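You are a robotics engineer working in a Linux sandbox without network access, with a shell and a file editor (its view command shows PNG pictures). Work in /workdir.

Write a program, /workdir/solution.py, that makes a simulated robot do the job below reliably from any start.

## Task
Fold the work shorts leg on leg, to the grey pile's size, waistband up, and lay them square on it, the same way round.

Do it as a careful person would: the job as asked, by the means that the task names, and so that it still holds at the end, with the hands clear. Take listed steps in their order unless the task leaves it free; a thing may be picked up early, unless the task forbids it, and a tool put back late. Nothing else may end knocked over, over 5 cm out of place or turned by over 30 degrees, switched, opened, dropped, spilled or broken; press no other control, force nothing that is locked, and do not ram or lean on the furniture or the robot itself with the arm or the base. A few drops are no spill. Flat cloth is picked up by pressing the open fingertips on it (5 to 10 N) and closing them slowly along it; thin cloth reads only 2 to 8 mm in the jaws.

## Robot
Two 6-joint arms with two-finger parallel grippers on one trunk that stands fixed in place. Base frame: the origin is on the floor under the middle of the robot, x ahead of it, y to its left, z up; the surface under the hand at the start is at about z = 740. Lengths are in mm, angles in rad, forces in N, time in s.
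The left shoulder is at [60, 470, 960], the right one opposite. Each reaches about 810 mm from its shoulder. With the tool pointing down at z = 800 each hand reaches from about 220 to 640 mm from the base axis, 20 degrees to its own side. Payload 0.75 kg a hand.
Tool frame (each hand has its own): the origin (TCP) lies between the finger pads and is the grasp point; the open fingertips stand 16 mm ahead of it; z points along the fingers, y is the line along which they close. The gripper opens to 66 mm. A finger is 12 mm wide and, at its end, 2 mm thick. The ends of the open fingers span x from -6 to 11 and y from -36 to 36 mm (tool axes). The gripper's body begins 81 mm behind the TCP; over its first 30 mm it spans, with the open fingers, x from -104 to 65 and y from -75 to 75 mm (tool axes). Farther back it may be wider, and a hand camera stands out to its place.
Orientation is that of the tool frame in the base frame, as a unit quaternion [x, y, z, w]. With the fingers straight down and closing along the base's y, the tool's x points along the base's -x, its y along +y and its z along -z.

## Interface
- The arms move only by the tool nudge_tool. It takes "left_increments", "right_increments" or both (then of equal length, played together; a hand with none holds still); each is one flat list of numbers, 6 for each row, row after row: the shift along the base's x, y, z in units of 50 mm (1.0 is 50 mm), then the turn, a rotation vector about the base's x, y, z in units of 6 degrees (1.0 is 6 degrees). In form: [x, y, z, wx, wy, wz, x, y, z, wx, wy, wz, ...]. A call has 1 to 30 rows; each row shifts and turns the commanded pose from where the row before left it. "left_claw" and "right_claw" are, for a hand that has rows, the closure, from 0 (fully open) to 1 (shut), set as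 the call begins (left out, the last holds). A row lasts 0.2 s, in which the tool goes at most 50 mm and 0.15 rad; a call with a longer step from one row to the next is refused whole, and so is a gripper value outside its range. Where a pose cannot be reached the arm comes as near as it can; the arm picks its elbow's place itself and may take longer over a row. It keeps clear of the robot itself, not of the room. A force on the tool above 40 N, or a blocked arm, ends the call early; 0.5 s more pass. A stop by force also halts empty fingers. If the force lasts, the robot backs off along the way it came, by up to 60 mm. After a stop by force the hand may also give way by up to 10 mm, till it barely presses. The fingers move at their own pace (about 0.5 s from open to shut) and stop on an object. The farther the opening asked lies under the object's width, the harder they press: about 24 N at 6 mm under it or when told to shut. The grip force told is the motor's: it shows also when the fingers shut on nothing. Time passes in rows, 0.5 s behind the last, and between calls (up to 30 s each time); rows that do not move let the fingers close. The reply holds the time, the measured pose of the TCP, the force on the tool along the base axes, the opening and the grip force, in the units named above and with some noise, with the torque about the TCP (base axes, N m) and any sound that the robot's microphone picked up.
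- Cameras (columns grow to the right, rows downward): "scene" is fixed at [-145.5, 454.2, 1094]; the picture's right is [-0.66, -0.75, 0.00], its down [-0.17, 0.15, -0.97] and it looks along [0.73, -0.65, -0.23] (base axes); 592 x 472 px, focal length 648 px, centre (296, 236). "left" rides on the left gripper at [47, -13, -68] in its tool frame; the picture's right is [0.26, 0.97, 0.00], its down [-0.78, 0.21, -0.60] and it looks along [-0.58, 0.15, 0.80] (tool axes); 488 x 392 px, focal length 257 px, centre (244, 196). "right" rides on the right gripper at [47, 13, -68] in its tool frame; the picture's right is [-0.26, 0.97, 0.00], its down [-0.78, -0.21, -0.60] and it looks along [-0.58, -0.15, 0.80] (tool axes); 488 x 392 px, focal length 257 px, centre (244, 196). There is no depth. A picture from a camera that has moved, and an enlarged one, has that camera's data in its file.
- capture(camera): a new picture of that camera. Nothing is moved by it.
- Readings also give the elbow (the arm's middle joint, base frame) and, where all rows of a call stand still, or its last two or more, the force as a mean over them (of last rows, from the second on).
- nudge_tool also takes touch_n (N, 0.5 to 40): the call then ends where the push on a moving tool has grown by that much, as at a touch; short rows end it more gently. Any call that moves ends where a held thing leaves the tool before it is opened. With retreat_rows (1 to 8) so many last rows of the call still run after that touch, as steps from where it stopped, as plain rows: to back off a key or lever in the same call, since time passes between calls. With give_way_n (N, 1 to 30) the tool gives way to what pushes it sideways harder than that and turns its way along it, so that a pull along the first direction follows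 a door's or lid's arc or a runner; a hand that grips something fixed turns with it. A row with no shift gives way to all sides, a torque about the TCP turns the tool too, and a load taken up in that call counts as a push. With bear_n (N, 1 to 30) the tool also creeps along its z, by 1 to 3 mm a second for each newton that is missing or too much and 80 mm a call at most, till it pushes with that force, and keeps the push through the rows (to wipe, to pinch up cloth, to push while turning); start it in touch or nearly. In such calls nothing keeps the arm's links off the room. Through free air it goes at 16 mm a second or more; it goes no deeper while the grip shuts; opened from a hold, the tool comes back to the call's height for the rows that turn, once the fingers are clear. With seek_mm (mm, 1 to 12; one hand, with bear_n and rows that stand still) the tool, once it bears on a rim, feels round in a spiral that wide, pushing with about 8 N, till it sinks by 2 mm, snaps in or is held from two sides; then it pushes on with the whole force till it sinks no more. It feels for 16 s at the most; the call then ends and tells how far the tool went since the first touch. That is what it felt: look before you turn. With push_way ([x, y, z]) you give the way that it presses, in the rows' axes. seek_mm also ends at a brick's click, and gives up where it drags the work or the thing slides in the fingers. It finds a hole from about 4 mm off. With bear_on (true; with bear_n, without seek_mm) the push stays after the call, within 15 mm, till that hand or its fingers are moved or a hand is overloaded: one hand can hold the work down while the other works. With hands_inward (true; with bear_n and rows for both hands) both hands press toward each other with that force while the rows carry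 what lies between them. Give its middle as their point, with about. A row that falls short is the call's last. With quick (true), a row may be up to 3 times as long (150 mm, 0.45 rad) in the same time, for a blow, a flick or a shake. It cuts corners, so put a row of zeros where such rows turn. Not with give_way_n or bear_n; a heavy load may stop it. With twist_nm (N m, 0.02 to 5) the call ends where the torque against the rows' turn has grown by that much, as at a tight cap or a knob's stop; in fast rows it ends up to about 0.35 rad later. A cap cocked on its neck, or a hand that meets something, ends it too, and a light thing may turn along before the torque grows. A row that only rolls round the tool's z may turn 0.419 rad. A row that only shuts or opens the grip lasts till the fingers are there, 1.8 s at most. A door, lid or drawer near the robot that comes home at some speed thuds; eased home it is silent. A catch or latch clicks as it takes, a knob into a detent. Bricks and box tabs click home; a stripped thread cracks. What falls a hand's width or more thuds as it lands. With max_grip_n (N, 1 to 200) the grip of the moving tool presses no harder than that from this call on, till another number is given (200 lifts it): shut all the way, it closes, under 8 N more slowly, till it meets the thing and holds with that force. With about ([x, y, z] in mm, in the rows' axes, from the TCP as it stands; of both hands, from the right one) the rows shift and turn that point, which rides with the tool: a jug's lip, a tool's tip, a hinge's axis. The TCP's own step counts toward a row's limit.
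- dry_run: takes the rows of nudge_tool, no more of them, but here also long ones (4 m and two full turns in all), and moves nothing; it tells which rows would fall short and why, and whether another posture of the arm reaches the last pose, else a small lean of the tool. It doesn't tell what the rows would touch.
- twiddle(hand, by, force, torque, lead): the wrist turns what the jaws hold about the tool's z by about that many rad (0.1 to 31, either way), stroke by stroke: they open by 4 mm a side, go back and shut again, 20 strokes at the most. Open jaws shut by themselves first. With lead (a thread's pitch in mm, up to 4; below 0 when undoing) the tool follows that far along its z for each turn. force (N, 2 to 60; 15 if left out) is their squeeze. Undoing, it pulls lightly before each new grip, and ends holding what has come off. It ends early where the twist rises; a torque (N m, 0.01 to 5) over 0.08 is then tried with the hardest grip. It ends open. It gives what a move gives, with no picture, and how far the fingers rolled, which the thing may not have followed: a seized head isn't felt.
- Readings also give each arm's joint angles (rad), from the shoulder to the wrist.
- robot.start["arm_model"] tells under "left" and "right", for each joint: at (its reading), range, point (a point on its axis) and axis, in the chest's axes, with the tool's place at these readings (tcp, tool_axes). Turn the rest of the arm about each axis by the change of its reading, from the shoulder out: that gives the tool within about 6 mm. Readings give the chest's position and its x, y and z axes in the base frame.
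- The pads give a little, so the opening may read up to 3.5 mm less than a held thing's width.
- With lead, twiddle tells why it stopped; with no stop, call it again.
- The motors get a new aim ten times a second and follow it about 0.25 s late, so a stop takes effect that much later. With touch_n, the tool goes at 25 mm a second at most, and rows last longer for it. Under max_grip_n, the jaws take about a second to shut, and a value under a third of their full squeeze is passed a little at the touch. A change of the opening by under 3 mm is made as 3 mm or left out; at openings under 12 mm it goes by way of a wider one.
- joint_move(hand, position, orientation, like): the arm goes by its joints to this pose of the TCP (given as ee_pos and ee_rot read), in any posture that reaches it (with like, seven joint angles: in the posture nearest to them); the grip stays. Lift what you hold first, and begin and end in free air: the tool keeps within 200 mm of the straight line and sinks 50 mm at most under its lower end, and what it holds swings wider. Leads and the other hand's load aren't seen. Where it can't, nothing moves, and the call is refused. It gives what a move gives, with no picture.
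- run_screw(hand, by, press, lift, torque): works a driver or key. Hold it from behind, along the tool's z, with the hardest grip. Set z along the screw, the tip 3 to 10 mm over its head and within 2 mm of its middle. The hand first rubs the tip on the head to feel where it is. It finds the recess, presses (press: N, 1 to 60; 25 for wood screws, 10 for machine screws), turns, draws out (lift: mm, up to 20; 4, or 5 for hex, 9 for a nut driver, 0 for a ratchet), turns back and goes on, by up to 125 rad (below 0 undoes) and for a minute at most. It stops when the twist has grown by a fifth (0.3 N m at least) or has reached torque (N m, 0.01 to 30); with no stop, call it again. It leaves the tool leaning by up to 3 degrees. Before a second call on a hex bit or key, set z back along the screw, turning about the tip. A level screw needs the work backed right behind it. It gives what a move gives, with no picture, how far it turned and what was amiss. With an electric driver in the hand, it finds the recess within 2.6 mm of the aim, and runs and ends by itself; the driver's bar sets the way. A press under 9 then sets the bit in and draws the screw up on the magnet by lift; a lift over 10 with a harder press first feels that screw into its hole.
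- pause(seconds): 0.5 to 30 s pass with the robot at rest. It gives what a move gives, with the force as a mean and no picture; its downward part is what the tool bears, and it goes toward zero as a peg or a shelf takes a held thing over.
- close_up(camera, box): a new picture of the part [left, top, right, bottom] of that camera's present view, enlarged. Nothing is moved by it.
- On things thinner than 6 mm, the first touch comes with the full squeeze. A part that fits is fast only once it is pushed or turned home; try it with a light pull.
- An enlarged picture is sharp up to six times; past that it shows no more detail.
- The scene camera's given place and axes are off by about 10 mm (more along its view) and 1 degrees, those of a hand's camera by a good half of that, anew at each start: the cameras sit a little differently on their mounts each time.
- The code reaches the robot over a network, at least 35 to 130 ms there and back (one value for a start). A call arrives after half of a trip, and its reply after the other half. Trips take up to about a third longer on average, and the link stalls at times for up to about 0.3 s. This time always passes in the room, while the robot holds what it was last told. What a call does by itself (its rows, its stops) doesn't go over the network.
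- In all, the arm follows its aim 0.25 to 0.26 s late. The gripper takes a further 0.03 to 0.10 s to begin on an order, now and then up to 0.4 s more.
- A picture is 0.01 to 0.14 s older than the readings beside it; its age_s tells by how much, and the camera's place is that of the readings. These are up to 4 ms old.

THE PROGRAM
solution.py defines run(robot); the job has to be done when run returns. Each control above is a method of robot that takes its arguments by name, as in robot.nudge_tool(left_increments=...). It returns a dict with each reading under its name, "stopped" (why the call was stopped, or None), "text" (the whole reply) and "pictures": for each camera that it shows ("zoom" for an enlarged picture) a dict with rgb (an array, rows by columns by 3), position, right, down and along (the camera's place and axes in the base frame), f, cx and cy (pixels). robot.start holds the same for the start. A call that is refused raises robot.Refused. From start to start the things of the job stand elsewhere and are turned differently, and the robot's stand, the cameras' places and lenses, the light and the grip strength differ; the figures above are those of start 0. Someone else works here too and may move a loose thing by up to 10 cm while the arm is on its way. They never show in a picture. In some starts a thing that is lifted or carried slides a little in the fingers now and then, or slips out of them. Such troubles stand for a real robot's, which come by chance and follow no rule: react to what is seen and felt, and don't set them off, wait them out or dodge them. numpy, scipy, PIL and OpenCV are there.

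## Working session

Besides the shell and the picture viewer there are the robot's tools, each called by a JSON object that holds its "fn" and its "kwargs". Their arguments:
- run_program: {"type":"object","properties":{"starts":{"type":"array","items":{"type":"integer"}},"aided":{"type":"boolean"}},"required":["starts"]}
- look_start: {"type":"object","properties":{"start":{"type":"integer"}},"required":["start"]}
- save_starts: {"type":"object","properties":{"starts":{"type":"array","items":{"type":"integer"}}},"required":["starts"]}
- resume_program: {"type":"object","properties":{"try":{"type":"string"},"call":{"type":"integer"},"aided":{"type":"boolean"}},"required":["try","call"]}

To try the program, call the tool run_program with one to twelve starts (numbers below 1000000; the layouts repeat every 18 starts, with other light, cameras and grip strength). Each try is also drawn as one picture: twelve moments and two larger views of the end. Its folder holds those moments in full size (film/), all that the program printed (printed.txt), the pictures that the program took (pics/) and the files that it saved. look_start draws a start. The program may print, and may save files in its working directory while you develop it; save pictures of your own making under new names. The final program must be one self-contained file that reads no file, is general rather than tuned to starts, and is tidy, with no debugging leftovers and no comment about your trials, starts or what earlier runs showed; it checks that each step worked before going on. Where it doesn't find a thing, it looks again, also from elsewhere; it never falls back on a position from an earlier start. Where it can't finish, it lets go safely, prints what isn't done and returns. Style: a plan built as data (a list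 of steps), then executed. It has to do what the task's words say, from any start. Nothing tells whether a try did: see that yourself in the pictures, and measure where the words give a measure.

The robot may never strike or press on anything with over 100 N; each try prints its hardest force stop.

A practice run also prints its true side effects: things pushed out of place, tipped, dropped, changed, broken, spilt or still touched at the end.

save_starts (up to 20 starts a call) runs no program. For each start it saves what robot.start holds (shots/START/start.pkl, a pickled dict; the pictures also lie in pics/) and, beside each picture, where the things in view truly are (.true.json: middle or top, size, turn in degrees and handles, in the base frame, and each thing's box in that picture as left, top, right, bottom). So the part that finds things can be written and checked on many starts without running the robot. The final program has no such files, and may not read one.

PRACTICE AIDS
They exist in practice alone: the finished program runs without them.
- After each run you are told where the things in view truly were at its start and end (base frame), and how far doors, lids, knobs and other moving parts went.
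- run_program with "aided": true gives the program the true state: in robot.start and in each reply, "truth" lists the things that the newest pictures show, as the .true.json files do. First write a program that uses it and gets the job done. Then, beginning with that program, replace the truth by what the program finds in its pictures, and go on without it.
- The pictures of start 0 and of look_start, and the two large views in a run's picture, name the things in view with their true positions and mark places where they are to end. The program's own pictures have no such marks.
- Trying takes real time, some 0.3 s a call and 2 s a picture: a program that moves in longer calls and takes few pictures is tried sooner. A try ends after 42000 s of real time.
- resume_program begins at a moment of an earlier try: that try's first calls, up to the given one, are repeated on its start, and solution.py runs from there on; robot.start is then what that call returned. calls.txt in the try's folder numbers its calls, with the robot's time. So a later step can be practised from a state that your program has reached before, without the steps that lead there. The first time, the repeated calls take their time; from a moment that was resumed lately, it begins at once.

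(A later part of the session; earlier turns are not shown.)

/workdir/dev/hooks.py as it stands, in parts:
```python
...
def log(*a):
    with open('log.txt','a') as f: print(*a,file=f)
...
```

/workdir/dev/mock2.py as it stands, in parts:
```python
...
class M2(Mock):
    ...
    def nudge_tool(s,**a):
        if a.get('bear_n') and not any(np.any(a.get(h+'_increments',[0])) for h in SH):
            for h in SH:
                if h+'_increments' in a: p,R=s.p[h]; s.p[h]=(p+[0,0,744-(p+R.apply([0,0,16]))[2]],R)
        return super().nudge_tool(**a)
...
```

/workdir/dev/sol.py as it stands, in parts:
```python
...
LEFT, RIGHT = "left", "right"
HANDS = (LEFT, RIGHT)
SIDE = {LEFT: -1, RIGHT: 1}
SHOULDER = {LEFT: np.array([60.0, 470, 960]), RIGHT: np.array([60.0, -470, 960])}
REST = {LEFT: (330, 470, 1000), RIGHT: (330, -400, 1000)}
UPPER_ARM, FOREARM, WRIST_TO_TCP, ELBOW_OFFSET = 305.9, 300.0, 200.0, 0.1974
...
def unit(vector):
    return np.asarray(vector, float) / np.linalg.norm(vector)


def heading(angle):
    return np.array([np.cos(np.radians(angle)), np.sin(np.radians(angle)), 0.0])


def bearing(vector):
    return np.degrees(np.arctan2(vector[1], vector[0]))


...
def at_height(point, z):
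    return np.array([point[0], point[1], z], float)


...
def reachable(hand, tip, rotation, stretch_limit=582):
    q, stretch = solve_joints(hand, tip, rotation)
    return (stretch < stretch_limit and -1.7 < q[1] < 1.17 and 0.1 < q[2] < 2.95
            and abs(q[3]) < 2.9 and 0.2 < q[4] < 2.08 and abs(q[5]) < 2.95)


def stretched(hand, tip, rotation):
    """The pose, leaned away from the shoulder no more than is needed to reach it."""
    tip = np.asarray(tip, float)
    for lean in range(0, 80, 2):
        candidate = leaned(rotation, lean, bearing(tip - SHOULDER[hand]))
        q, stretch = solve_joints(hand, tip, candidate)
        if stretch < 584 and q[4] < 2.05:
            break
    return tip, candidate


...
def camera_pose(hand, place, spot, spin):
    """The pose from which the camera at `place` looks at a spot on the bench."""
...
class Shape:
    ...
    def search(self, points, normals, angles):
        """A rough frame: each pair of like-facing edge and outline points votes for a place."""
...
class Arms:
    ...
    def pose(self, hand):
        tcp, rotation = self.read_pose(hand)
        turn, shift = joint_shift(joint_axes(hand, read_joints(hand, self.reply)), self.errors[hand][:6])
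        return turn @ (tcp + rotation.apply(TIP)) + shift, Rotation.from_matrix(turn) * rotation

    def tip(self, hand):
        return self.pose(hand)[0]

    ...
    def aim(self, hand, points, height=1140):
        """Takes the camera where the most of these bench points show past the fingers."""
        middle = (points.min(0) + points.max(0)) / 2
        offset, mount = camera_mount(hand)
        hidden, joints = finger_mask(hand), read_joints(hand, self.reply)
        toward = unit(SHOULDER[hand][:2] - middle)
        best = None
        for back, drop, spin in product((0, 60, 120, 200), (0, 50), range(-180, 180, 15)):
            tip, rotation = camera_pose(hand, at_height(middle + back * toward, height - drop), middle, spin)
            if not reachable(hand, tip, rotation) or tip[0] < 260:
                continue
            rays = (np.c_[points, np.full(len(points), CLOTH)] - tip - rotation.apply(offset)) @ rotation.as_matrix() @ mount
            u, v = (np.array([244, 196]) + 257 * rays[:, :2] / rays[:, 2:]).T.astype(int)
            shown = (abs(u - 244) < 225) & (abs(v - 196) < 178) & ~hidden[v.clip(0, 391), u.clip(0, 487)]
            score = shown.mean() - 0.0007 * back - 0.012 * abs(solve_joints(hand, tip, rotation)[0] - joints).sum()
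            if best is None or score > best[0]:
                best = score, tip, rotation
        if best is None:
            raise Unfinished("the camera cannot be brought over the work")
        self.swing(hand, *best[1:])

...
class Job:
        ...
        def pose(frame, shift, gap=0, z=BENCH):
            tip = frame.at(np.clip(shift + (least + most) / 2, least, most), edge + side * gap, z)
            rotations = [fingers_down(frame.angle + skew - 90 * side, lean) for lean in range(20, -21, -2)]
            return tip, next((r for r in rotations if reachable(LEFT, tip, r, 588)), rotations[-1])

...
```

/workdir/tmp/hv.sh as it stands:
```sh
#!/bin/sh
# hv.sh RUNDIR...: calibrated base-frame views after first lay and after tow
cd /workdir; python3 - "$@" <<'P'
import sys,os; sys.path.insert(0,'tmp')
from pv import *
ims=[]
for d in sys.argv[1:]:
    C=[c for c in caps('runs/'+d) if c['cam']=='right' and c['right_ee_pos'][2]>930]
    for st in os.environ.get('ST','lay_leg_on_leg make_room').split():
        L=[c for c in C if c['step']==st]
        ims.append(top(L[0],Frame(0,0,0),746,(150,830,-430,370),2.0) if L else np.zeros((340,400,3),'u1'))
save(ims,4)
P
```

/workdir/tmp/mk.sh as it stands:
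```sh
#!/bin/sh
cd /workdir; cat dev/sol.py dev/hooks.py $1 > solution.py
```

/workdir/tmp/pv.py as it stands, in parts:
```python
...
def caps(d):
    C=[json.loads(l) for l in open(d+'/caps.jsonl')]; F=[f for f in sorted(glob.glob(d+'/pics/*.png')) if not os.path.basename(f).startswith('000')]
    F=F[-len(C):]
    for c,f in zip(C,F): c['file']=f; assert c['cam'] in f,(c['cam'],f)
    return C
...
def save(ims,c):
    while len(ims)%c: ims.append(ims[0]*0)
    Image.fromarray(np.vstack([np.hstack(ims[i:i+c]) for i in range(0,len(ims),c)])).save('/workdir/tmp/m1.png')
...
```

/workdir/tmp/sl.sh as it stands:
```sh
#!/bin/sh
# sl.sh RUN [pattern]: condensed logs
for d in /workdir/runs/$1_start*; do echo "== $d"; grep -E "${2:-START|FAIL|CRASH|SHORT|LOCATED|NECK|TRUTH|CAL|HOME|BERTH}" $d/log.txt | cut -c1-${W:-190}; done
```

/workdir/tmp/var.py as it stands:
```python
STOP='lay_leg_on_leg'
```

```bash
cd /workdir && cat dev/mock.py | head -70; sed -i 's/d\*335/d*272/' dev/mock2.py; timeout 550 python3 dev/mock2.py 7 6 13 4 12 2>&1 | grep -v "left table"
```

```text
"""kinematics-only stand-in: python3 dev/mock.py start [start..]"""
import sys,pickle,json,importlib.util,numpy as np,os
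from scipy.spatial.transform import Rotation as Rot
sys.path.insert(0,'/workdir/dev'); import base
from base import ik,SH,nearest
def body(h,p,R,w):
    s=-1 if h=='left' else 1
    P=[(x,y,z) for x in (-104,-60,-20,20,65) for y in (-75,-37,0,37,75) for z in (-81,-111) if x>-70 or abs(y)<40]
    P+=[(x,sg*(w/2+t*20),16-t*97) for x in (-6,11) for sg in (1,-1) for t in (0,.15,.3,.5,.75)]
    P+=[(47+dx,13*s+dy,-68) for dx in (-15,22) for dy in (-22,22)]+[(x,y,z) for x in (-35,35) for y in (-30,30) for z in (-150,-200,-240)]
    return p+R.apply(P)
class Refused(Exception): pass
class Mock:
    Refused=Refused
    def __init__(s,k):
        s.start=pickle.load(open(f'/workdir/shots/{k}/start.pkl','rb')); s.t=0; s.n=0
        s.truth=json.load(open(f'/workdir/shots/{k}/pics/000_left.true.json'))['things']; s.truth+=[t for t in json.load(open('/workdir/shots/0/pics/000_left.true.json'))['things'] if t['name'] not in [u['name'] for u in s.truth]]; s.start['truth']=s.truth
        s.p={h:(np.array(s.start[h+'_ee_pos']),Rot.from_quat(s.start[h+'_ee_rot'])) for h in SH}; s.w={h:66 for h in SH}; s.q={h:ik(h,*s.p[h])[0] for h in SH}
    def reply(s):
        r={'time':s.t,'stopped':None,'text':'','truth':s.truth,'pictures':s.start['pictures']}; s.n+=1
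        for h in SH: r.update({h+'_ee_pos':list(s.p[h][0]),h+'_ee_rot':list(s.p[h][1].as_quat()),h+'_wrist_force':[0,0,8],h+'_width':s.w[h],h+'_gripper_force':0,h+'_moment':[0,0,0]})
        return r
    def check(s,hs,seen,jump=False):
        def say(k,*a):
            if k not in seen: seen.add(k); print(f'  call {s.n+1}:',k,*a)
        for h in hs:
            p,R=s.p[h]; r=ik(h,p,R)
            if r is None or r[1]>598: say(h+' out of reach',p); continue
            q=nearest(r[0],s.q[h])
            if abs(q[4])<0.15: say(h+' wrist singular',p)
            if os.environ.get('Q'): s.qq=(h,p.round(),np.round(q,2).tolist())
            if q[1]>1.24 or q[1]<-1.8 or q[4]>2.18 or q[4]<-1.8 or abs(q[5])>3.02 or abs(q[3])>3.0 or q[2]>3.05: say(h+' joint limit',p,np.round(q,2).tolist())
            if not jump and np.abs(q-s.q[h]).max()>0.7: say(h+' joint jump',p,np.round(s.q[h],2).tolist(),np.round(q,2).tolist())
            s.q[h]=q; B=body(h,p,R,s.w[h])
            if ((B[:,0]<165)&(B[:,2]<838)&(abs(B[:,1])<600)).any(): say(h+' platform',p)
            if B[:,2].min()<738: say(h+' table',p,B[:,2].min().round())
        A,B=(body(h,*s.p[h],s.w[h]) for h in SH); d=np.linalg.norm(A[:,None]-B[None],axis=2).min()
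        if d<28: say('hands near',round(d),s.p['left'][0],s.p['right'][0])
    def nudge_tool(s,**a):
        hs=[h for h in SH if h+'_increments' in a]; seen=set(); N=len(a[hs[0]+'_increments'])//6; assert 0<N<=30
        for h in hs:
            if a.get(h+'_claw') is not None: s.w[h]=max(5,66*(1-a[h+'_claw']))
        for i in range(N):
            for h in hs:
                r=np.array(a[h+'_increments'][6*i:6*i+6]); p,R=s.p[h]; m=3 if a.get('quick') else 1
                assert np.linalg.norm(r[:3])<=m and np.linalg.norm(r[3:])*np.pi/30<=0.15*m,'row too long'
                s.p[h]=(p+r[:3]*50,Rot.from_rotvec(r[3:]*np.pi/30)*R)
            s.check(hs,seen)
        if os.environ.get('Q'): print(s.n+1,*s.qq)
        s.t+=0.2*N+0.6; return s.reply()
    def joint_move(s,hand,position,orientation,like=None):
        s.p[hand]=(np.array(position),Rot.from_quat(orientation)); g=-1 if hand=='left' else 1; s.q[hand]=np.array([g*like[0],like[1],like[3],g*like[4],like[5],g*like[6]]); s.check([hand],set(),True); s.t+=3; return s.reply()
    def capture(s,camera): return s.reply()
    def pause(s,seconds): s.t+=seconds; return s.reply()
if __name__=='__main__':
    os.chdir('/workdir/tmp')
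    for k in sys.argv[1:]:
        sp=importlib.util.spec_from_file_location('sol','/workdir/solution.py'); m=importlib.util.module_from_spec(sp); sp.loader.exec_module(m); m.MOCK=True
        if os.path.exists('log.txt'): os.remove('log.txt')
        print('start',k); r=Mock(int(k)); m.run(r); print('  time',round(r.t),'calls',r.n)
start 7
  call 45: hands near 21 [ 459.6  -15.3 1037.2] [ 245.1   -3.9 1045.2]
  time 112 calls 68
   BERTH (415,435,6.1) (408,175,-8.0)
start 6
  time 111 calls 68
   BERTH (335,609,2.1) (397,155,0.0)
start 13
  time 111 calls 68
   BERTH (336,490,2.1) (397,155,0.0)
start 4
  time 111 calls 68
   BERTH (501,531,0.0) (417,202,-16.0)
start 12
  call 45: hands near 21 [ 459.3  -15.3 1037.5] [ 245.1   -4.2 1045.4]
  time 112 calls 68
   BERTH (374,437,-2.9) (397,155,0.0)
```

```bash
cd /workdir && python3 - <<'P'
s=open('dev/sol.py').read()
s=s.replace('''def stretched(hand, tip, rotation):''','''def hands_gap(one, other):
    """Roughly the room between two grippers at these poses."""
    balls = np.array([[0, 0, -20, 40], [-50, 0, -112, 70], [25, 0, -100, 75], [0, 0, -200, 50]])
    first, second = (tip + rotation.apply(balls[:, :3]) for tip, rotation in (one, other))
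    return (np.linalg.norm(first[:, None] - second, axis=2) - balls[:, 3] - balls[:, 3:]).min()


def stretched(hand, tip, rotation):''')
s=s.replace('''        toward = unit(SHOULDER[hand][:2] - middle)
''','''        toward, other = unit(SHOULDER[hand][:2] - middle), self.pose(OTHER[hand])
''')
s=s.replace("if not reachable(hand, tip, rotation) or tip[0] < 260:","if not reachable(hand, tip, rotation) or tip[0] < 260 or hands_gap((tip, rotation), other) < 40:")
s=s.replace('''SIDE = {LEFT: -1, RIGHT: 1}
''','''SIDE = {LEFT: -1, RIGHT: 1}
OTHER = {LEFT: RIGHT, RIGHT: LEFT}
''')
open('dev/sol.py','w').write(s)
P
tmp/mk.sh tmp/var.py; timeout 550 python3 dev/mock2.py 7 12 2>&1 | grep -v "left table"
```

```text
start 7
  time 112 calls 68
   BERTH (415,435,6.1) (408,175,-8.0)
start 12
FAIL take the waistband the camera cannot be brought over the work
  time 82 calls 50
   BERTH (374,437,-2.9) (397,155,0.0)
FAIL the camera cannot be brought over the work
```

```bash
cd /workdir && python3 - <<'P'
s=open('dev/sol.py').read()
s=s.replace('''        toward, other = unit(SHOULDER[hand][:2] - middle), self.pose(OTHER[hand])
''','''        toward, other = bearing(SHOULDER[hand][:2] - middle), self.pose(OTHER[hand])
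''')
s=s.replace('''        for back, drop, spin in product((0, 60, 120, 200), (0, 50), range(-180, 180, 15)):
            tip, rotation = camera_pose(hand, at_height(middle + back * toward, height - drop), middle, spin)
''','''        places = [(0, 0), (60, 0), (120, 0), (200, 0), (130, -40), (130, 40), (220, -35), (220, 35)]
        for (back, aside), drop, spin in product(places, (0, 50), range(-180, 180, 15)):
            place = at_height(middle, height - drop) + back * heading(toward + aside)
            tip, rotation = camera_pose(hand, place, middle, spin)
''')
open('dev/sol.py','w').write(s)
P
tmp/mk.sh tmp/var.py; V=1 timeout 550 python3 dev/mock2.py 12 2>&1 | grep -v "left table" | tail -12; grep -A12 "STEP 4" tmp/log.txt | cut -c1-150
```

```text
STEP 2 close_legs after call 24
   lowered True
STEP 3 lift_hem after call 32
   lowered True
STEP 4 pinch_waistband after call 42
   NECK (515,-32,-6.8)
   lowered True
STEP 5 lay_leg_on_leg after call 53
   PROBE hang     waist [-21, 44, -248] [-349, -173, -245] neck [-186, -65, -252] hem [-304, 156, -302] [221, 509, -302] span 415 w 5 5
   fit green 726 (166,-12,42.1) 0.95
   LOCATED green (166,-12,42.1) guess (165,-12,42.0)
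   HALVED (166,-12,42.1) [[-224, -276], [201, 195], [478, -216], [213, -506]] neck [ 345. -362.] top 757.0
STEP 4 pinch_waistband after call 42
#43 t=72 j  l [ 489.9   38.2 1032.4] F=[0 0 8] w=66.0 g=0 
   NECK (515,-32,-6.8)
   TRUTH  [[185, -367, 746], [185, 267, 746], [665, 148, 747], [664, -245, 750]] neck [665.0, -50.0, 743.0] top 757.0 open 1.0 piles [(374.0, 437.0, -
#45 t=75 j  l [493.  -29.7 851. ] F=[0 0 8] w=66.0 g=0 
#46 t=76 n left_claw=0.45 l [493.  -29.7 791. ] F=[0 0 8] w=36.300000000000004 g=0 
#47 t=77 n  l [493.  -29.7 756. ] F=[0 0 8] w=36.300000000000004 g=0 
   settled l want [493.  -29.7 756. ] err [-0.  0.  0.] [ 0. -0.  0.]
   lowered True
#49 t=80 n bear_n=12 l [493.  -29.7 743.8] F=[0 0 8] w=36.300000000000004 g=0 
#50 t=82 n left_claw=0.78,bear_n=12,max_grip_n=60 l [493.  -29.7 743.8] F=[0 0 8] w=14.519999999999998 g=0 
#51 t=83 n left_claw=1,bear_n=12,max_grip_n=200 l [493.  -29.7 743.8] F=[0 0 8] w=5 g=0 
#52 t=84 n  l [493.  -29.7 793.8] F=[0 0 8] w=5 g=0 
```

{"fn": "run_program", "kwargs": {"starts": [24,25,28,20,23,26,27,29,30,31,34,35], "aided": true}}

```text
start 24: the program ran to its end; ended at 110 s after 73 calls; force stops 0; side effects: none; picture: runs/032_start24/film.png
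truly, at the start (base frame, mm): work shorts middle [423.0, 100.0, 743.0], its own corners (two of the hem, then the upper outer ends) [[185.0, -217.0, 746.0], [185.0, 417.0, 746.0], [665.0, 298.0, 747.0], [664.0, -95.0, 750.0]], the middle of its top edge [665.0, 100.0, 743.0], 100% lying open; scrap tray middle [280.0, -320.0, 756.0], turned -90.0 degrees; folded shorts middle [335.0, 610.0, 764.0], turned -88.0 degrees; folded shorts middle [329.0, 616.0, 748.0], turned -91.0 degrees; worn gear middle [305.0, -460.0, 782.0], turned -90.0 degrees
truly, at the end (base frame, mm): work shorts middle [441.0, 82.0, 746.0], its own corners (two of the hem, then the upper outer ends) [[394.0, -202.0, 761.0], [384.0, -193.0, 741.0], [641.0, 219.0, 741.0], [651.0, 208.0, 767.0]], the middle of its top edge [515.0, 344.0, 759.0], 50% lying open; folded shorts middle [335.0, 610.0, 764.0], turned -88.0 degrees; scrap tray middle [280.0, -320.0, 756.0], turned -90.0 degrees

start 25: the program ran to its end; ended at 116 s after 74 calls; force stops 0; side effects: none; picture: runs/032_start25/film.png
truly, at the start (base frame, mm): work shorts middle [473.0, -50.0, 743.0], its own corners (two of the hem, then the upper outer ends) [[235.0, -367.0, 746.0], [235.0, 267.0, 746.0], [715.0, 148.0, 747.0], [714.0, -245.0, 750.0]], the middle of its top edge [715.0, -50.0, 743.0], 100% lying open; scrap tray middle [330.0, -470.0, 756.0], turned -90.0 degrees; new gear middle [550.0, -580.0, 765.0], turned -70.0 degrees; folded shorts middle [415.0, 436.0, 764.0], turned -84.0 degrees; folded shorts middle [408.0, 441.0, 748.0], turned -86.0 degrees
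truly, at the end (base frame, mm): work shorts middle [440.0, 24.0, 750.0], its own corners (two of the hem, then the upper outer ends) [[380.0, -239.0, 755.0], [388.0, -221.0, 741.0], [592.0, 157.0, 741.0], [633.0, 128.0, 757.0]], the middle of its top edge [524.0, 288.0, 758.0], 49% lying open; folded shorts middle [402.0, 451.0, 764.0], turned -87.0 degrees; folded shorts middle [406.0, 443.0, 748.0], turned -87.0 degrees

start 28: the program ran to its end; ended at 105 s after 74 calls; force stops 0; side effects: none; picture: runs/032_start28/film.png
truly, at the start (base frame, mm): work shorts middle [423.0, 0.0, 743.0], its own corners (two of the hem, then the upper outer ends) [[185.0, -317.0, 746.0], [185.0, 317.0, 746.0], [665.0, 198.0, 747.0], [664.0, -195.0, 750.0]], the middle of its top edge [665.0, 0.0, 743.0], 100% lying open; scrap tray middle [280.0, -420.0, 756.0], turned -90.0 degrees; folded shorts middle [370.0, 494.0, 764.0], turned -94.0 degrees
truly, at the end (base frame, mm): work shorts middle [451.0, 63.0, 746.0], its own corners (two of the hem, then the upper outer ends) [[406.0, -215.0, 773.0], [396.0, -221.0, 742.0], [657.0, 189.0, 741.0], [652.0, 200.0, 768.0]], the middle of its top edge [517.0, 327.0, 747.0], 49% lying open; folded shorts middle [370.0, 494.0, 764.0], turned -94.0 degrees; folded shorts middle [364.0, 500.0, 748.0], turned -97.0 degrees

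start 20: the program ran to its end; ended at 75 s after 56 calls; force stops 0; side effects: shorts is still touched; picture: runs/032_start20/film.png
truly, at the start (base frame, mm): work shorts middle [423.0, 0.0, 743.0], its own corners (two of the hem, then the upper outer ends) [[185.0, -317.0, 746.0], [185.0, 317.0, 746.0], [665.0, 198.0, 747.0], [664.0, -195.0, 750.0]], the middle of its top edge [665.0, 0.0, 743.0], 100% lying open; folded shorts middle [434.0, 474.0, 764.0], turned -89.0 degrees; folded shorts middle [428.0, 479.0, 748.0], turned -92.0 degrees; scrap tray middle [280.0, -420.0, 756.0], turned -90.0 degrees
truly, at the end (base frame, mm): work shorts middle [336.0, 0.0, 759.0], its own corners (two of the hem, then the upper outer ends) [[303.0, -8.0, 741.0], [242.0, -8.0, 741.0], [457.0, 163.0, 745.0], [444.0, -173.0, 749.0]], the middle of its top edge [546.0, -14.0, 742.0], 36% lying open; folded shorts middle [434.0, 474.0, 764.0], turned -89.0 degrees; scrap tray middle [280.0, -420.0, 756.0], turned -90.0 degrees; folded shorts middle [428.0, 479.0, 748.0], turned -92.0 degrees; worn gear middle [305.0, -560.0, 782.0], turned -90.0 degrees; ratchet cover middle [305.0, -573.0, 780.0], turned -90.0 degrees; worn pawl middle [305.0, -592.0, 778.0], turned -90.0 degrees; new gear middle [500.0, -530.0, 765.0], turned -70.0 degrees
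FAIL take the waistband the waistband was not found

start 23: the program ran to its end; ended at 117 s after 75 calls; force stops 0; side effects: none; picture: runs/032_start23/film.png
truly, at the start (base frame, mm): work shorts middle [473.0, 50.0, 743.0], its own corners (two of the hem, then the upper outer ends) [[235.0, -267.0, 746.0], [235.0, 367.0, 746.0], [715.0, 248.0, 747.0], [714.0, -145.0, 750.0]], the middle of its top edge [715.0, 50.0, 743.0], 100% lying open; scrap tray middle [330.0, -370.0, 756.0], turned -90.0 degrees; folded shorts middle [403.0, 530.0, 764.0], turned -87.0 degrees
truly, at the end (base frame, mm): work shorts middle [443.0, 81.0, 747.0], its own corners (two of the hem, then the upper outer ends) [[403.0, -201.0, 755.0], [379.0, -186.0, 741.0], [641.0, 218.0, 741.0], [642.0, 209.0, 774.0]], the middle of its top edge [512.0, 345.0, 761.0], 49% lying open; folded shorts middle [403.0, 530.0, 764.0], turned -87.0 degrees; folded shorts middle [396.0, 535.0, 748.0], turned -89.0 degrees

start 26: the program ran to its end; ended at 115 s after 78 calls; force stops 0; side effects: none; picture: runs/032_start26/film.png
truly, at the start (base frame, mm): work shorts middle [423.0, 0.0, 743.0], its own corners (two of the hem, then the upper outer ends) [[185.0, -317.0, 746.0], [185.0, 317.0, 746.0], [665.0, 198.0, 747.0], [664.0, -195.0, 750.0]], the middle of its top edge [665.0, 0.0, 743.0], 100% lying open; scrap tray middle [280.0, -420.0, 756.0], turned -90.0 degrees; folded shorts middle [341.0, 488.0, 764.0], turned -87.0 degrees; folded shorts middle [334.0, 493.0, 748.0], turned -89.0 degrees; new gear middle [500.0, -530.0, 765.0], turned -70.0 degrees
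truly, at the end (base frame, mm): work shorts middle [446.0, 34.0, 750.0], its own corners (two of the hem, then the upper outer ends) [[389.0, -223.0, 763.0], [389.0, -219.0, 741.0], [590.0, 169.0, 741.0], [618.0, 148.0, 757.0]], the middle of its top edge [512.0, 308.0, 761.0], 47% lying open; folded shorts middle [341.0, 488.0, 764.0], turned -87.0 degrees; folded shorts middle [334.0, 493.0, 748.0], turned -89.0 degrees

start 27: the program ran to its end; ended at 109 s after 76 calls; force stops 0; side effects: none; picture: runs/032_start27/film.png
truly, at the start (base frame, mm): work shorts middle [473.0, -50.0, 743.0], its own corners (two of the hem, then the upper outer ends) [[235.0, -367.0, 746.0], [235.0, 267.0, 746.0], [715.0, 148.0, 747.0], [714.0, -245.0, 750.0]], the middle of its top edge [715.0, -50.0, 743.0], 100% lying open; scrap tray middle [330.0, -470.0, 756.0], turned -90.0 degrees; folded shorts middle [382.0, 453.0, 764.0], turned -88.0 degrees
truly, at the end (base frame, mm): work shorts middle [436.0, 56.0, 746.0], its own corners (two of the hem, then the upper outer ends) [[395.0, -224.0, 769.0], [376.0, -224.0, 741.0], [636.0, 190.0, 741.0], [635.0, 193.0, 768.0]], the middle of its top edge [503.0, 320.0, 757.0], 49% lying open; folded shorts middle [382.0, 453.0, 764.0], turned -88.0 degrees; folded shorts middle [375.0, 458.0, 748.0], turned -91.0 degrees; scrap tray middle [330.0, -470.0, 756.0], turned -90.0 degrees

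start 29: the program ran to its end; ended at 117 s after 75 calls; force stops 0; side effects: none; picture: runs/032_start29/film.png
truly, at the start (base frame, mm): work shorts middle [423.0, 0.0, 743.0], its own corners (two of the hem, then the upper outer ends) [[185.0, -317.0, 746.0], [185.0, 317.0, 746.0], [665.0, 198.0, 747.0], [664.0, -195.0, 750.0]], the middle of its top edge [665.0, 0.0, 743.0], 100% lying open; scrap tray middle [280.0, -420.0, 756.0], turned -90.0 degrees
truly, at the end (base frame, mm): work shorts middle [443.0, 62.0, 746.0], its own corners (two of the hem, then the upper outer ends) [[395.0, -220.0, 755.0], [392.0, -223.0, 742.0], [647.0, 198.0, 742.0], [650.0, 193.0, 760.0]], the middle of its top edge [510.0, 326.0, 759.0], 49% lying open; folded shorts middle [357.0, 505.0, 764.0], turned -90.0 degrees; folded shorts middle [351.0, 511.0, 748.0], turned -92.0 degrees

start 30: the program ran to its end; ended at 114 s after 71 calls; force stops 0; side effects: none; picture: runs/032_start30/film.png
truly, at the start (base frame, mm): work shorts middle [423.0, -50.0, 743.0], its own corners (two of the hem, then the upper outer ends) [[185.0, -367.0, 746.0], [185.0, 267.0, 746.0], [665.0, 148.0, 747.0], [664.0, -245.0, 750.0]], the middle of its top edge [665.0, -50.0, 743.0], 100% lying open; scrap tray middle [280.0, -470.0, 756.0], turned -90.0 degrees; folded shorts middle [374.0, 437.0, 764.0], turned -93.0 degrees; folded shorts middle [368.0, 443.0, 748.0], turned -96.0 degrees
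truly, at the end (base frame, mm): work shorts middle [447.0, 47.0, 747.0], its own corners (two of the hem, then the upper outer ends) [[401.0, -239.0, 770.0], [397.0, -232.0, 741.0], [645.0, 187.0, 741.0], [650.0, 179.0, 773.0]], the middle of its top edge [512.0, 311.0, 762.0], 49% lying open; folded shorts middle [374.0, 437.0, 764.0], turned -93.0 degrees; folded shorts middle [368.0, 443.0, 748.0], turned -96.0 degrees

start 31: the program ran to its end; ended at 123 s after 76 calls; force stops 0; side effects: none; picture: runs/032_start31/film.png
truly, at the start (base frame, mm): work shorts middle [423.0, 0.0, 743.0], its own corners (two of the hem, then the upper outer ends) [[185.0, -317.0, 746.0], [185.0, 317.0, 746.0], [665.0, 198.0, 747.0], [664.0, -195.0, 750.0]], the middle of its top edge [665.0, 0.0, 743.0], 100% lying open; scrap tray middle [280.0, -420.0, 756.0], turned -90.0 degrees
truly, at the end (base frame, mm): work shorts middle [444.0, -14.0, 753.0], its own corners (two of the hem, then the upper outer ends) [[360.0, -253.0, 771.0], [347.0, -254.0, 741.0], [617.0, 132.0, 741.0], [621.0, 131.0, 773.0]], the middle of its top edge [572.0, 150.0, 783.0], 37% lying open; folded shorts middle [336.0, 491.0, 764.0], turned -88.0 degrees; folded shorts middle [329.0, 496.0, 748.0], turned -91.0 degrees; scrap tray middle [280.0, -420.0, 756.0], turned -90.0 degrees

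start 34: the program ran to its end; ended at 127 s after 79 calls; force stops 0; side effects: none; picture: runs/032_start34/film.png
truly, at the start (base frame, mm): work shorts middle [473.0, -50.0, 743.0], its own corners (two of the hem, then the upper outer ends) [[235.0, -367.0, 746.0], [235.0, 267.0, 746.0], [715.0, 148.0, 747.0], [714.0, -245.0, 750.0]], the middle of its top edge [715.0, -50.0, 743.0], 100% lying open; scrap tray middle [330.0, -470.0, 756.0], turned -90.0 degrees
truly, at the end (base frame, mm): work shorts middle [452.0, 19.0, 752.0], its own corners (two of the hem, then the upper outer ends) [[442.0, -183.0, 771.0], [387.0, -236.0, 742.0], [616.0, 160.0, 741.0], [624.0, 132.0, 755.0]], the middle of its top edge [517.0, 288.0, 765.0], 46% lying open; folded shorts middle [415.0, 458.0, 764.0], turned -89.0 degrees; folded shorts middle [415.0, 456.0, 748.0], turned -90.0 degrees

start 35: the program ran to its end; ended at 115 s after 79 calls; force stops 0; side effects: none; picture: runs/032_start35/film.png
truly, at the start (base frame, mm): work shorts middle [473.0, 50.0, 743.0], its own corners (two of the hem, then the upper outer ends) [[235.0, -267.0, 746.0], [235.0, 367.0, 746.0], [715.0, 248.0, 747.0], [714.0, -145.0, 750.0]], the middle of its top edge [715.0, 50.0, 743.0], 100% lying open; scrap tray middle [330.0, -370.0, 756.0], turned -90.0 degrees; folded shorts middle [422.0, 536.0, 764.0], turned -89.0 degrees; folded shorts middle [415.0, 541.0, 748.0], turned -91.0 degrees
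truly, at the end (base frame, mm): work shorts middle [471.0, 90.0, 748.0], its own corners (two of the hem, then the upper outer ends) [[414.0, -203.0, 746.0], [350.0, -36.0, 741.0], [672.0, 248.0, 742.0], [637.0, 228.0, 757.0]], the middle of its top edge [503.0, 341.0, 750.0], 50% lying open; folded shorts middle [422.0, 536.0, 764.0], turned -89.0 degrees; folded shorts middle [415.0, 541.0, 748.0], turned -91.0 degrees; scrap tray middle [330.0, -370.0, 756.0], turned -90.0 degrees
```

```bash
cd /workdir && ST=lay_leg_on_leg tmp/hv.sh $(cd runs; ls -d 032_*); W=170 tmp/sl.sh 032 "PROBE|HALVED|FAIL|SHORT|force" | sed 's#/workdir/runs/##'; for d in runs/032_*; do echo $d $(grep -E "claw=1,bear" $d/log.txt | grep -oE "w=[0-9.]+ g=[0-9.]+"); done
```

```text
== 032_start20
FAIL the waistband was not found
== 032_start23
   PROBE hang     waist [-8, 30, -171] [-18, -27, -170] neck [21, 2, 13] hem [-22, -66, -240] [-67, -37, -240] span 407 w 4.3 4.1
   HALVED (176,10,45.1) [[10, -310], [4, -282], [475, -183], [470, -190]] neck [474.  -2.] top 777.0
== 032_start24
   PROBE hang     waist [-19, 17, -174] [-28, -65, -173] neck [9, -5, 7] hem [-53, -29, -256] [-80, 14, -247] span 409 w 4.4 3.4
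   HALVED (180,21,44.9) [[-7, -309], [-7, -296], [466, -186], [465, -201]] neck [465.  -8.] top 771.0
== 032_start25
   PROBE hang     waist [-65, 13, -173] [-67, -31, -191] neck [17, -5, -13] hem [-85, -13, -246] [-70, 43, -248] span 412 w 2.3 6.2
   HALVED (179,-13,41.5) [[1, -303], [19, -294], [422, -146], [434, -195]] neck [458.  -3.] top 781.0
== 032_start26
   PROBE hang     waist [-63, -1, -173] [-72, -30, -175] neck [11, 0, -3] hem [-68, -43, -250] [-89, 0, -246] span 415 w 2.4 4.0
   HALVED (186,-11,44.1) [[-1, -293], [1, -291], [416, -152], [421, -186]] neck [456.   2.] top 788.0
== 032_start27
   PROBE hang     waist [-12, 17, -184] [-17, -33, -173] neck [27, -2, -1] hem [-28, -30, -248] [-79, -22, -245] span 406 w 4.0 5.4
   HALVED (173,-22,45.5) [[11, -300], [-2, -287], [475, -182], [477, -179]] neck [475.   4.] top 773.0
== 032_start28
   PROBE hang     waist [-18, 25, -189] [-12, -52, -170] neck [19, -3, -1] hem [-41, -44, -250] [-78, -17, -242] span 406 w 3.9 3.4
   HALVED (184,-9,44.9) [[12, -302], [1, -300], [475, -193], [479, -182]] neck [473.   3.] top 774.0
== 032_start29
   PROBE hang     waist [-9, 19, -187] [-10, -35, -177] neck [24, 1, 3] hem [-58, -16, -256] [-69, 58, -249] span 407 w 4.1 6.9
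   HALVED (183,-4,44.2) [[2, -303], [-3, -303], [474, -179], [472, -185]] neck [465.   8.] top 767.0
== 032_start30
   PROBE hang     waist [-13, 25, -181] [-15, -43, -175] neck [19, 0, 7] hem [-78, -40, -246] [-88, 7, -243] span 414 w 5.2 4.6
   HALVED (184,-25,45.4) [[0, -305], [2, -297], [475, -179], [472, -188]] neck [469.   3.] top 776.0
== 032_start31
   PROBE hang     waist [-14, 32, -195] [-5, -43, -174] neck [21, 12, -4] hem [-57, -47, -255] [-86, -11, -248] span 410 w 5.5 4.4
   HALVED (179,-4,33.9) [[12, -307], [0, -301], [440, -131], [442, -134]] neck [412. -91.] top 792.0
== 032_start34
   PROBE hang     waist [-61, -12, -172] [-71, -26, -168] neck [11, 5, 6] hem [15, 13, -256] [-89, -4, -242] span 417 w 2.5 3.6
   HALVED (178,-17,41.7) [[86, -300], [10, -303], [444, -159], [432, -185]] neck [456.   2.] top 807.0
== 032_start35
   PROBE hang     waist [38, -10, -190] [-4, -30, -162] neck [21, 4, 2] hem [-63, -1, -243] [30, 159, -302] span 407 w 4.2 3.8
#72 t=106 n  l [515.4 341.5 756.2] F=[ 5. -2. -2.] w=26.8 g=0.0 r [235.2  -4.2 751.6] F=[-2. -7.  1.] w=26.8 g=0.1  SHORT right hand out of reach, approached as far as th
   HALVED (188,8,45.9) [[5, -309], [81, -147], [509, -181], [470, -170]] neck [458.   5.] top 771.0
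runs/032_start20 w=3.8 g=24.7
runs/032_start23 w=4.1 g=32.8 w=7.3 g=12.0
runs/032_start24 w=3.4 g=32.9 w=7.6 g=17.1
runs/032_start25 w=11.3 g=21.2 w=2.3 g=21.2
runs/032_start26 w=8.0 g=16.0 w=2.8 g=22.3
runs/032_start27 w=9.4 g=33.3 w=4.3 g=33.3
runs/032_start28 w=3.4 g=33.7 w=4.2 g=32.7
runs/032_start29 w=7.8 g=10.3 w=8.5 g=10.0
runs/032_start30 w=5.2 g=5.8 w=7.5 g=9.5
runs/032_start31 w=4.8 g=4.8 w=6.6 g=5.0
runs/032_start34 w=6.2 g=20.6 w=4.3 g=4.5
runs/032_start35 w=9.4 g=32.3 w=4.5 g=32.9
```

View /workdir/tmp/m1.png

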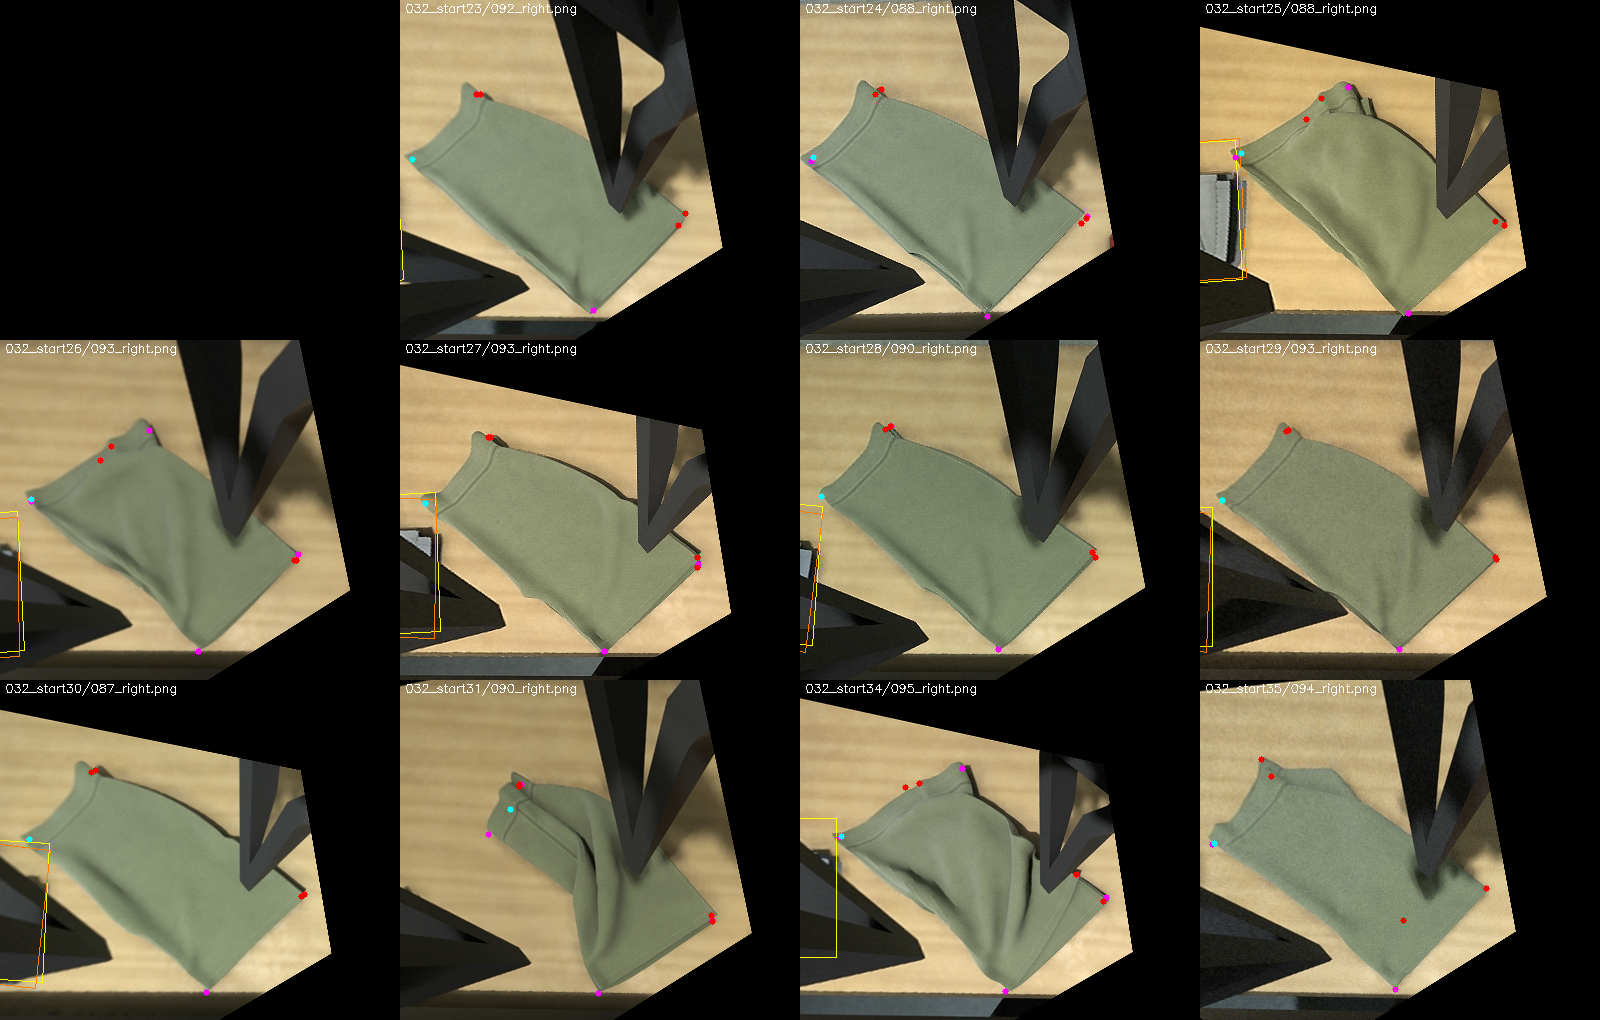

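```bash
cd /workdir && cat > tmp/wg.py <<'P'
import sys,re,glob
for d in sorted(glob.glob('/workdir/runs/%s_start*'%sys.argv[1])):
    seq={'l':[],'r':[]}; on={'l':False,'r':False}
    for l in open(d+'/log.txt'):
        if not l.startswith('#'): continue
        t=re.search(r't=(\d+)',l).group(1)
        for h,w,g in re.findall(r' ([lr]) \[[^\]]*\] F=\[[^\]]*\] w=([\d.]+) g=([\d.-]+)',l):
            w=float(w)
            if w<20:
                s='%.1f/%.0f'%(w,float(g))
                if not seq[h] or abs(w-last[h][0])>0.4 or abs(float(g)-last[h][1])>2 or not on[h]: seq[h].append(('' if on[h] else '| ')+s+'@'+t); last=locals().get('last',{}); last[h]=(w,float(g))
                on[h]=True
            else: on[h]=False
    print(d[-7:],'R',*seq['r']); print('        L',*seq['l'])
P
python3 tmp/wg.py 032; grep -A3 "nudge_tool" runs/032_start31/calls.txt | sed -n 12,22p | cut -c1-300
```

```text
start20 R | 15.4/3@57 3.8/25@58
        L
start23 R | 14.6/1@62 4.1/33@64
        L | 12.9/5@83 7.3/12@89 4.8/33@91 4.3/33@97
start24 R | 14.2/0@59 3.4/33@61
        L | 13.1/3@78 7.6/17@84 6.1/12@85 4.4/33@86
start25 R | 16.4/5@60 11.3/21@62 10.1/19@63 6.6/11@64
        L | 13.3/1@82 2.3/21@83
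start26 R | 16.0/5@61 8.0/16@62 4.0/8@63 3.6/22@102
        L | 13.6/1@82 2.8/22@84
start27 R | 13.3/9@58 9.4/33@60 5.5/33@61
        L | 12.9/2@78 4.3/33@80 3.8/34@99
start28 R | 14.3/0@56 3.4/34@58
        L | 13.0/3@76 4.2/33@78 3.6/33@95
start29 R | 12.2/4@58 7.8/10@64 7.4/8@69 6.9/7@98 6.2/5@107 6.7/6@109
        L | 14.7/5@84 8.5/10@90 4.4/33@91 3.9/33@107
start30 R | 12.5/3@56 5.2/6@62 4.6/3@63
        L | 15.1/3@80 7.5/10@86 5.5/4@87 3.8/29@104
start31 R | 13.4/2@62 4.8/5@68
        L | 14.1/2@87 6.6/5@93 5.5/3@94 0.0/17@108
start34 R | 14.2/6@60 6.2/21@61 3.6/26@63
        L | 14.2/1@85 4.3/4@91 2.5/26@92
start35 R | 13.0/9@63 9.4/32@65 8.8/31@66 9.3/32@70 3.8/33@93
        L | 13.0/3@84 4.5/33@85 3.9/32@102
39 59.8 s nudge_tool
40 61.8 s nudge_tool
41 67.9 s nudge_tool
42 68.9 s nudge_tool
43 69.9 s nudge_tool
44 70.0 s capture
45 73.3 s nudge_tool
46 74.1 s nudge_tool
47 74.9 s nudge_tool
48 77.0 s joint_move
49 77.1 s capture
```

```bash
cd /workdir
cat > tmp/t.py <<'P'
import numpy as np
def run(robot):
    def go(tag,n=2,**a):
        r=robot.nudge_tool(right_increments=[0]*6*n,**a); print(tag,a,'t',r['time'],'w',r['right_width'],'g',r['right_gripper_force'],'z',r['right_ee_pos'][2]); return r
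    B=dict(bear_n=18,push_way=[0,0,-1])
    r=go('same',right_claw=1); print(r['text'][:900])
    go('lim18',right_claw=1,max_grip_n=18)
    go('wait')
    go('lim200',right_claw=1,max_grip_n=200)
    go('.9',right_claw=0.9)
    go('1',right_claw=1)
    for mode in ('plain','18','plain','18','stage'):
        go('open',right_claw=0,max_grip_n=200)
        robot.nudge_tool(right_increments=[0,0,.6,0,0,0]*2); robot.nudge_tool(right_increments=[.9,0,0,0,0,0]); robot.nudge_tool(right_increments=[0,0,-.55,0,0,0]*2)
        go('bear',12,**B)
        if mode=='plain': go(mode,3,right_claw=1,**B)
        if mode=='18': go(mode,3,right_claw=1,max_grip_n=18,**B)
        if mode=='stage':
            for c in (.3,.6,1): go(mode,1,right_claw=c,**B)
        go('wait',5)
P
cp tmp/t.py solution.py
```

```text
(no output)
```

{"fn": "resume_program", "kwargs": {"try": "032_start31", "call": 41, "aided": true}}

```text
start 31: the program ran to its end; ended at 132 s after 43 calls; force stops 0; side effects: shorts is still touched; picture: runs/033_start31/film.png
truly, at the start (base frame, mm): work shorts middle [423.0, 0.0, 743.0], its own corners (two of the hem, then the upper outer ends) [[185.0, -317.0, 746.0], [185.0, 317.0, 746.0], [665.0, 198.0, 747.0], [664.0, -195.0, 750.0]], the middle of its top edge [665.0, 0.0, 743.0], 100% lying open; scrap tray middle [280.0, -420.0, 756.0], turned -90.0 degrees
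truly, at the end (base frame, mm): work shorts middle [412.0, -12.0, 746.0], its own corners (two of the hem, then the upper outer ends) [[181.0, -244.0, 755.0], [150.0, 196.0, 756.0], [617.0, 186.0, 754.0], [628.0, -191.0, 749.0]], the middle of its top edge [658.0, -5.0, 742.0], 79% lying open; folded shorts middle [336.0, 491.0, 764.0], turned -88.0 degrees; folded shorts middle [329.0, 496.0, 748.0], turned -91.0 degrees; scrap tray middle [280.0, -420.0, 756.0], turned -90.0 degrees
width: 66.0
left_gripper_force: 0.1
left_joint angles: [-0.03, -0.272, 0.0, 2.035, 0.049, 1.449, -0.03]
left_elbow: [36.7, 468.9, 1264.9]
right_ee_pos: [237.2, -29.0, 749.6]
right_ee_rot: [-0.022, 0.992, 0.011, -0.126]
right_wrist_force: [-1.4, -4.4, 19.2]
right_mean force: [-1.67, -4.87, 18.95]
right_moment: [-0.16, 0.18, 0.0]
right_width: 4.8
right_gripper_force: 4.6
right_joint angles: [1.093, 0.799, 0.0, 1.431, 0.272, 1.035, 0.892]
right_elbow: [178.0, -241.9, 1127.0]
right joints allow a turn about the tool's z of: [2.094, -3.84]
chest position: [-0.2, -0.1, 960.1]
chest axes: [[1.0, 0.0, 0.0002], [0.0, 1.0, 0.0001], [-0.0002, -0.0001, 1.0]]
lim18 {'right_claw': 1, 'max_grip_n': 18} t 69.9 w 3.7 g 22.2 z 749.7
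wait {} t 70.9 w 3.7 g 21.9 z 749.7
lim200 {'right_claw': 1, 'max_grip_n': 200} t 71.9 w 3.7 g 22.5 z 749.7
.9 {'right_claw': 0.9} t 73.5 w 6.8 g 0.4 z 749.7
1 {'right_claw': 1} t 74.7 w 3.7 g 21.7 z 749.7
open {'right_claw': 0, 'max_grip_n': 200} t 76.1 w 64.7 g 0.0 z 751.3
bear {'bear_n': 18, 'push_way': [0, 0, -1]} t 82.0 w 66.0 g 0.5 z 750.5
plain {'right_claw': 1, 'bear_n': 18, 'push_way': [0, 0, -1]} t 84.6 w 7.9 g 12.8 z 749.7
wait {} t 86.2 w 7.9 g 12.3 z 749.7
open {'right_claw': 0, 'max_grip_n': 200} t 87.7 w 64.9 g 0.1 z 751.2
bear {'bear_n': 18, 'push_way': [0, 0, -1]} t 93.6 w 66.0 g 0.3 z 750.7
18 {'right_claw': 1, 'max_grip_n': 18, 'bear_n': 18, 'push_way': [0, 0, -1]} t 96.8 w 7.7 g 17.0 z 749.8
wait {} t 98.4 w 7.7 g 17.0 z 749.8
open {'right_claw': 0, 'max_grip_n': 200} t 99.8 w 64.7 g 0.1 z 751.9
bear {'bear_n': 18, 'push_way': [0, 0, -1]} t 105.6 w 66.0 g 0.3 z 751.4
plain {'right_claw': 1, 'bear_n': 18, 'push_way': [0, 0, -1]} t 108.7 w 6.4 g 14.3 z 750.1
wait {} t 110.3 w 6.4 g 13.7 z 750.1
open {'right_claw': 0, 'max_grip_n': 200} t 111.7 w 64.9 g 0.0 z 752.0
bear {'bear_n': 18, 'push_way': [0, 0, -1]} t 116.6 w 66.0 g 0.6 z 751.6
18 {'right_claw': 1, 'max_grip_n': 18, 'bear_n': 18, 'push_way': [0, 0, -1]} t 119.4 w 11.0 g 15.2 z 750.5
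wait {} t 121.0 w 11.0 g 15.5 z 750.5
open {'right_claw': 0, 'max_grip_n': 200} t 122.4 w 64.9 g 0.0 z 752.7
bear {'bear_n': 18, 'push_way': [0, 0, -1]} t 126.5 w 66.0 g 0.0 z 752.0
stage {'right_claw': 0.3, 'bear_n': 18, 'push_way': [0, 0, -1]} t 128.2 w 46.6 g 0.9 z 751.3
stage {'right_claw': 0.6, 'bear_n': 18, 'push_way': [0, 0, -1]} t 129.4 w 26.6 g 2.7 z 751.2
stage {'right_claw': 1, 'bear_n': 18, 'push_way': [0, 0, -1]} t 130.8 w 7.5 g 19.8 z 750.5
wait {} t 132.4 w 7.5 g 19.4 z 750.5
```

```bash
cd /workdir
python3 - <<'P'
import sys; sys.path.insert(0,'tmp')
from pv import *
ims=[]
for d in sorted(glob.glob('runs/032_*')):
    C=caps(d); c=[c for c in C if c['step']=='lift_hem' and c['cam']=='right'][0]
    im=np.array(Image.open(c['file']).convert('RGB').crop((90,20,410,300))); im=np.clip(im*(150/np.percentile(im,80)),0,255).astype('u1'); cv2.putText(im,d[-2:],(5,15),0,.5,(255,255,0)); ims.append(im)
save(ims,6)
P
```

```text
(no output)
```

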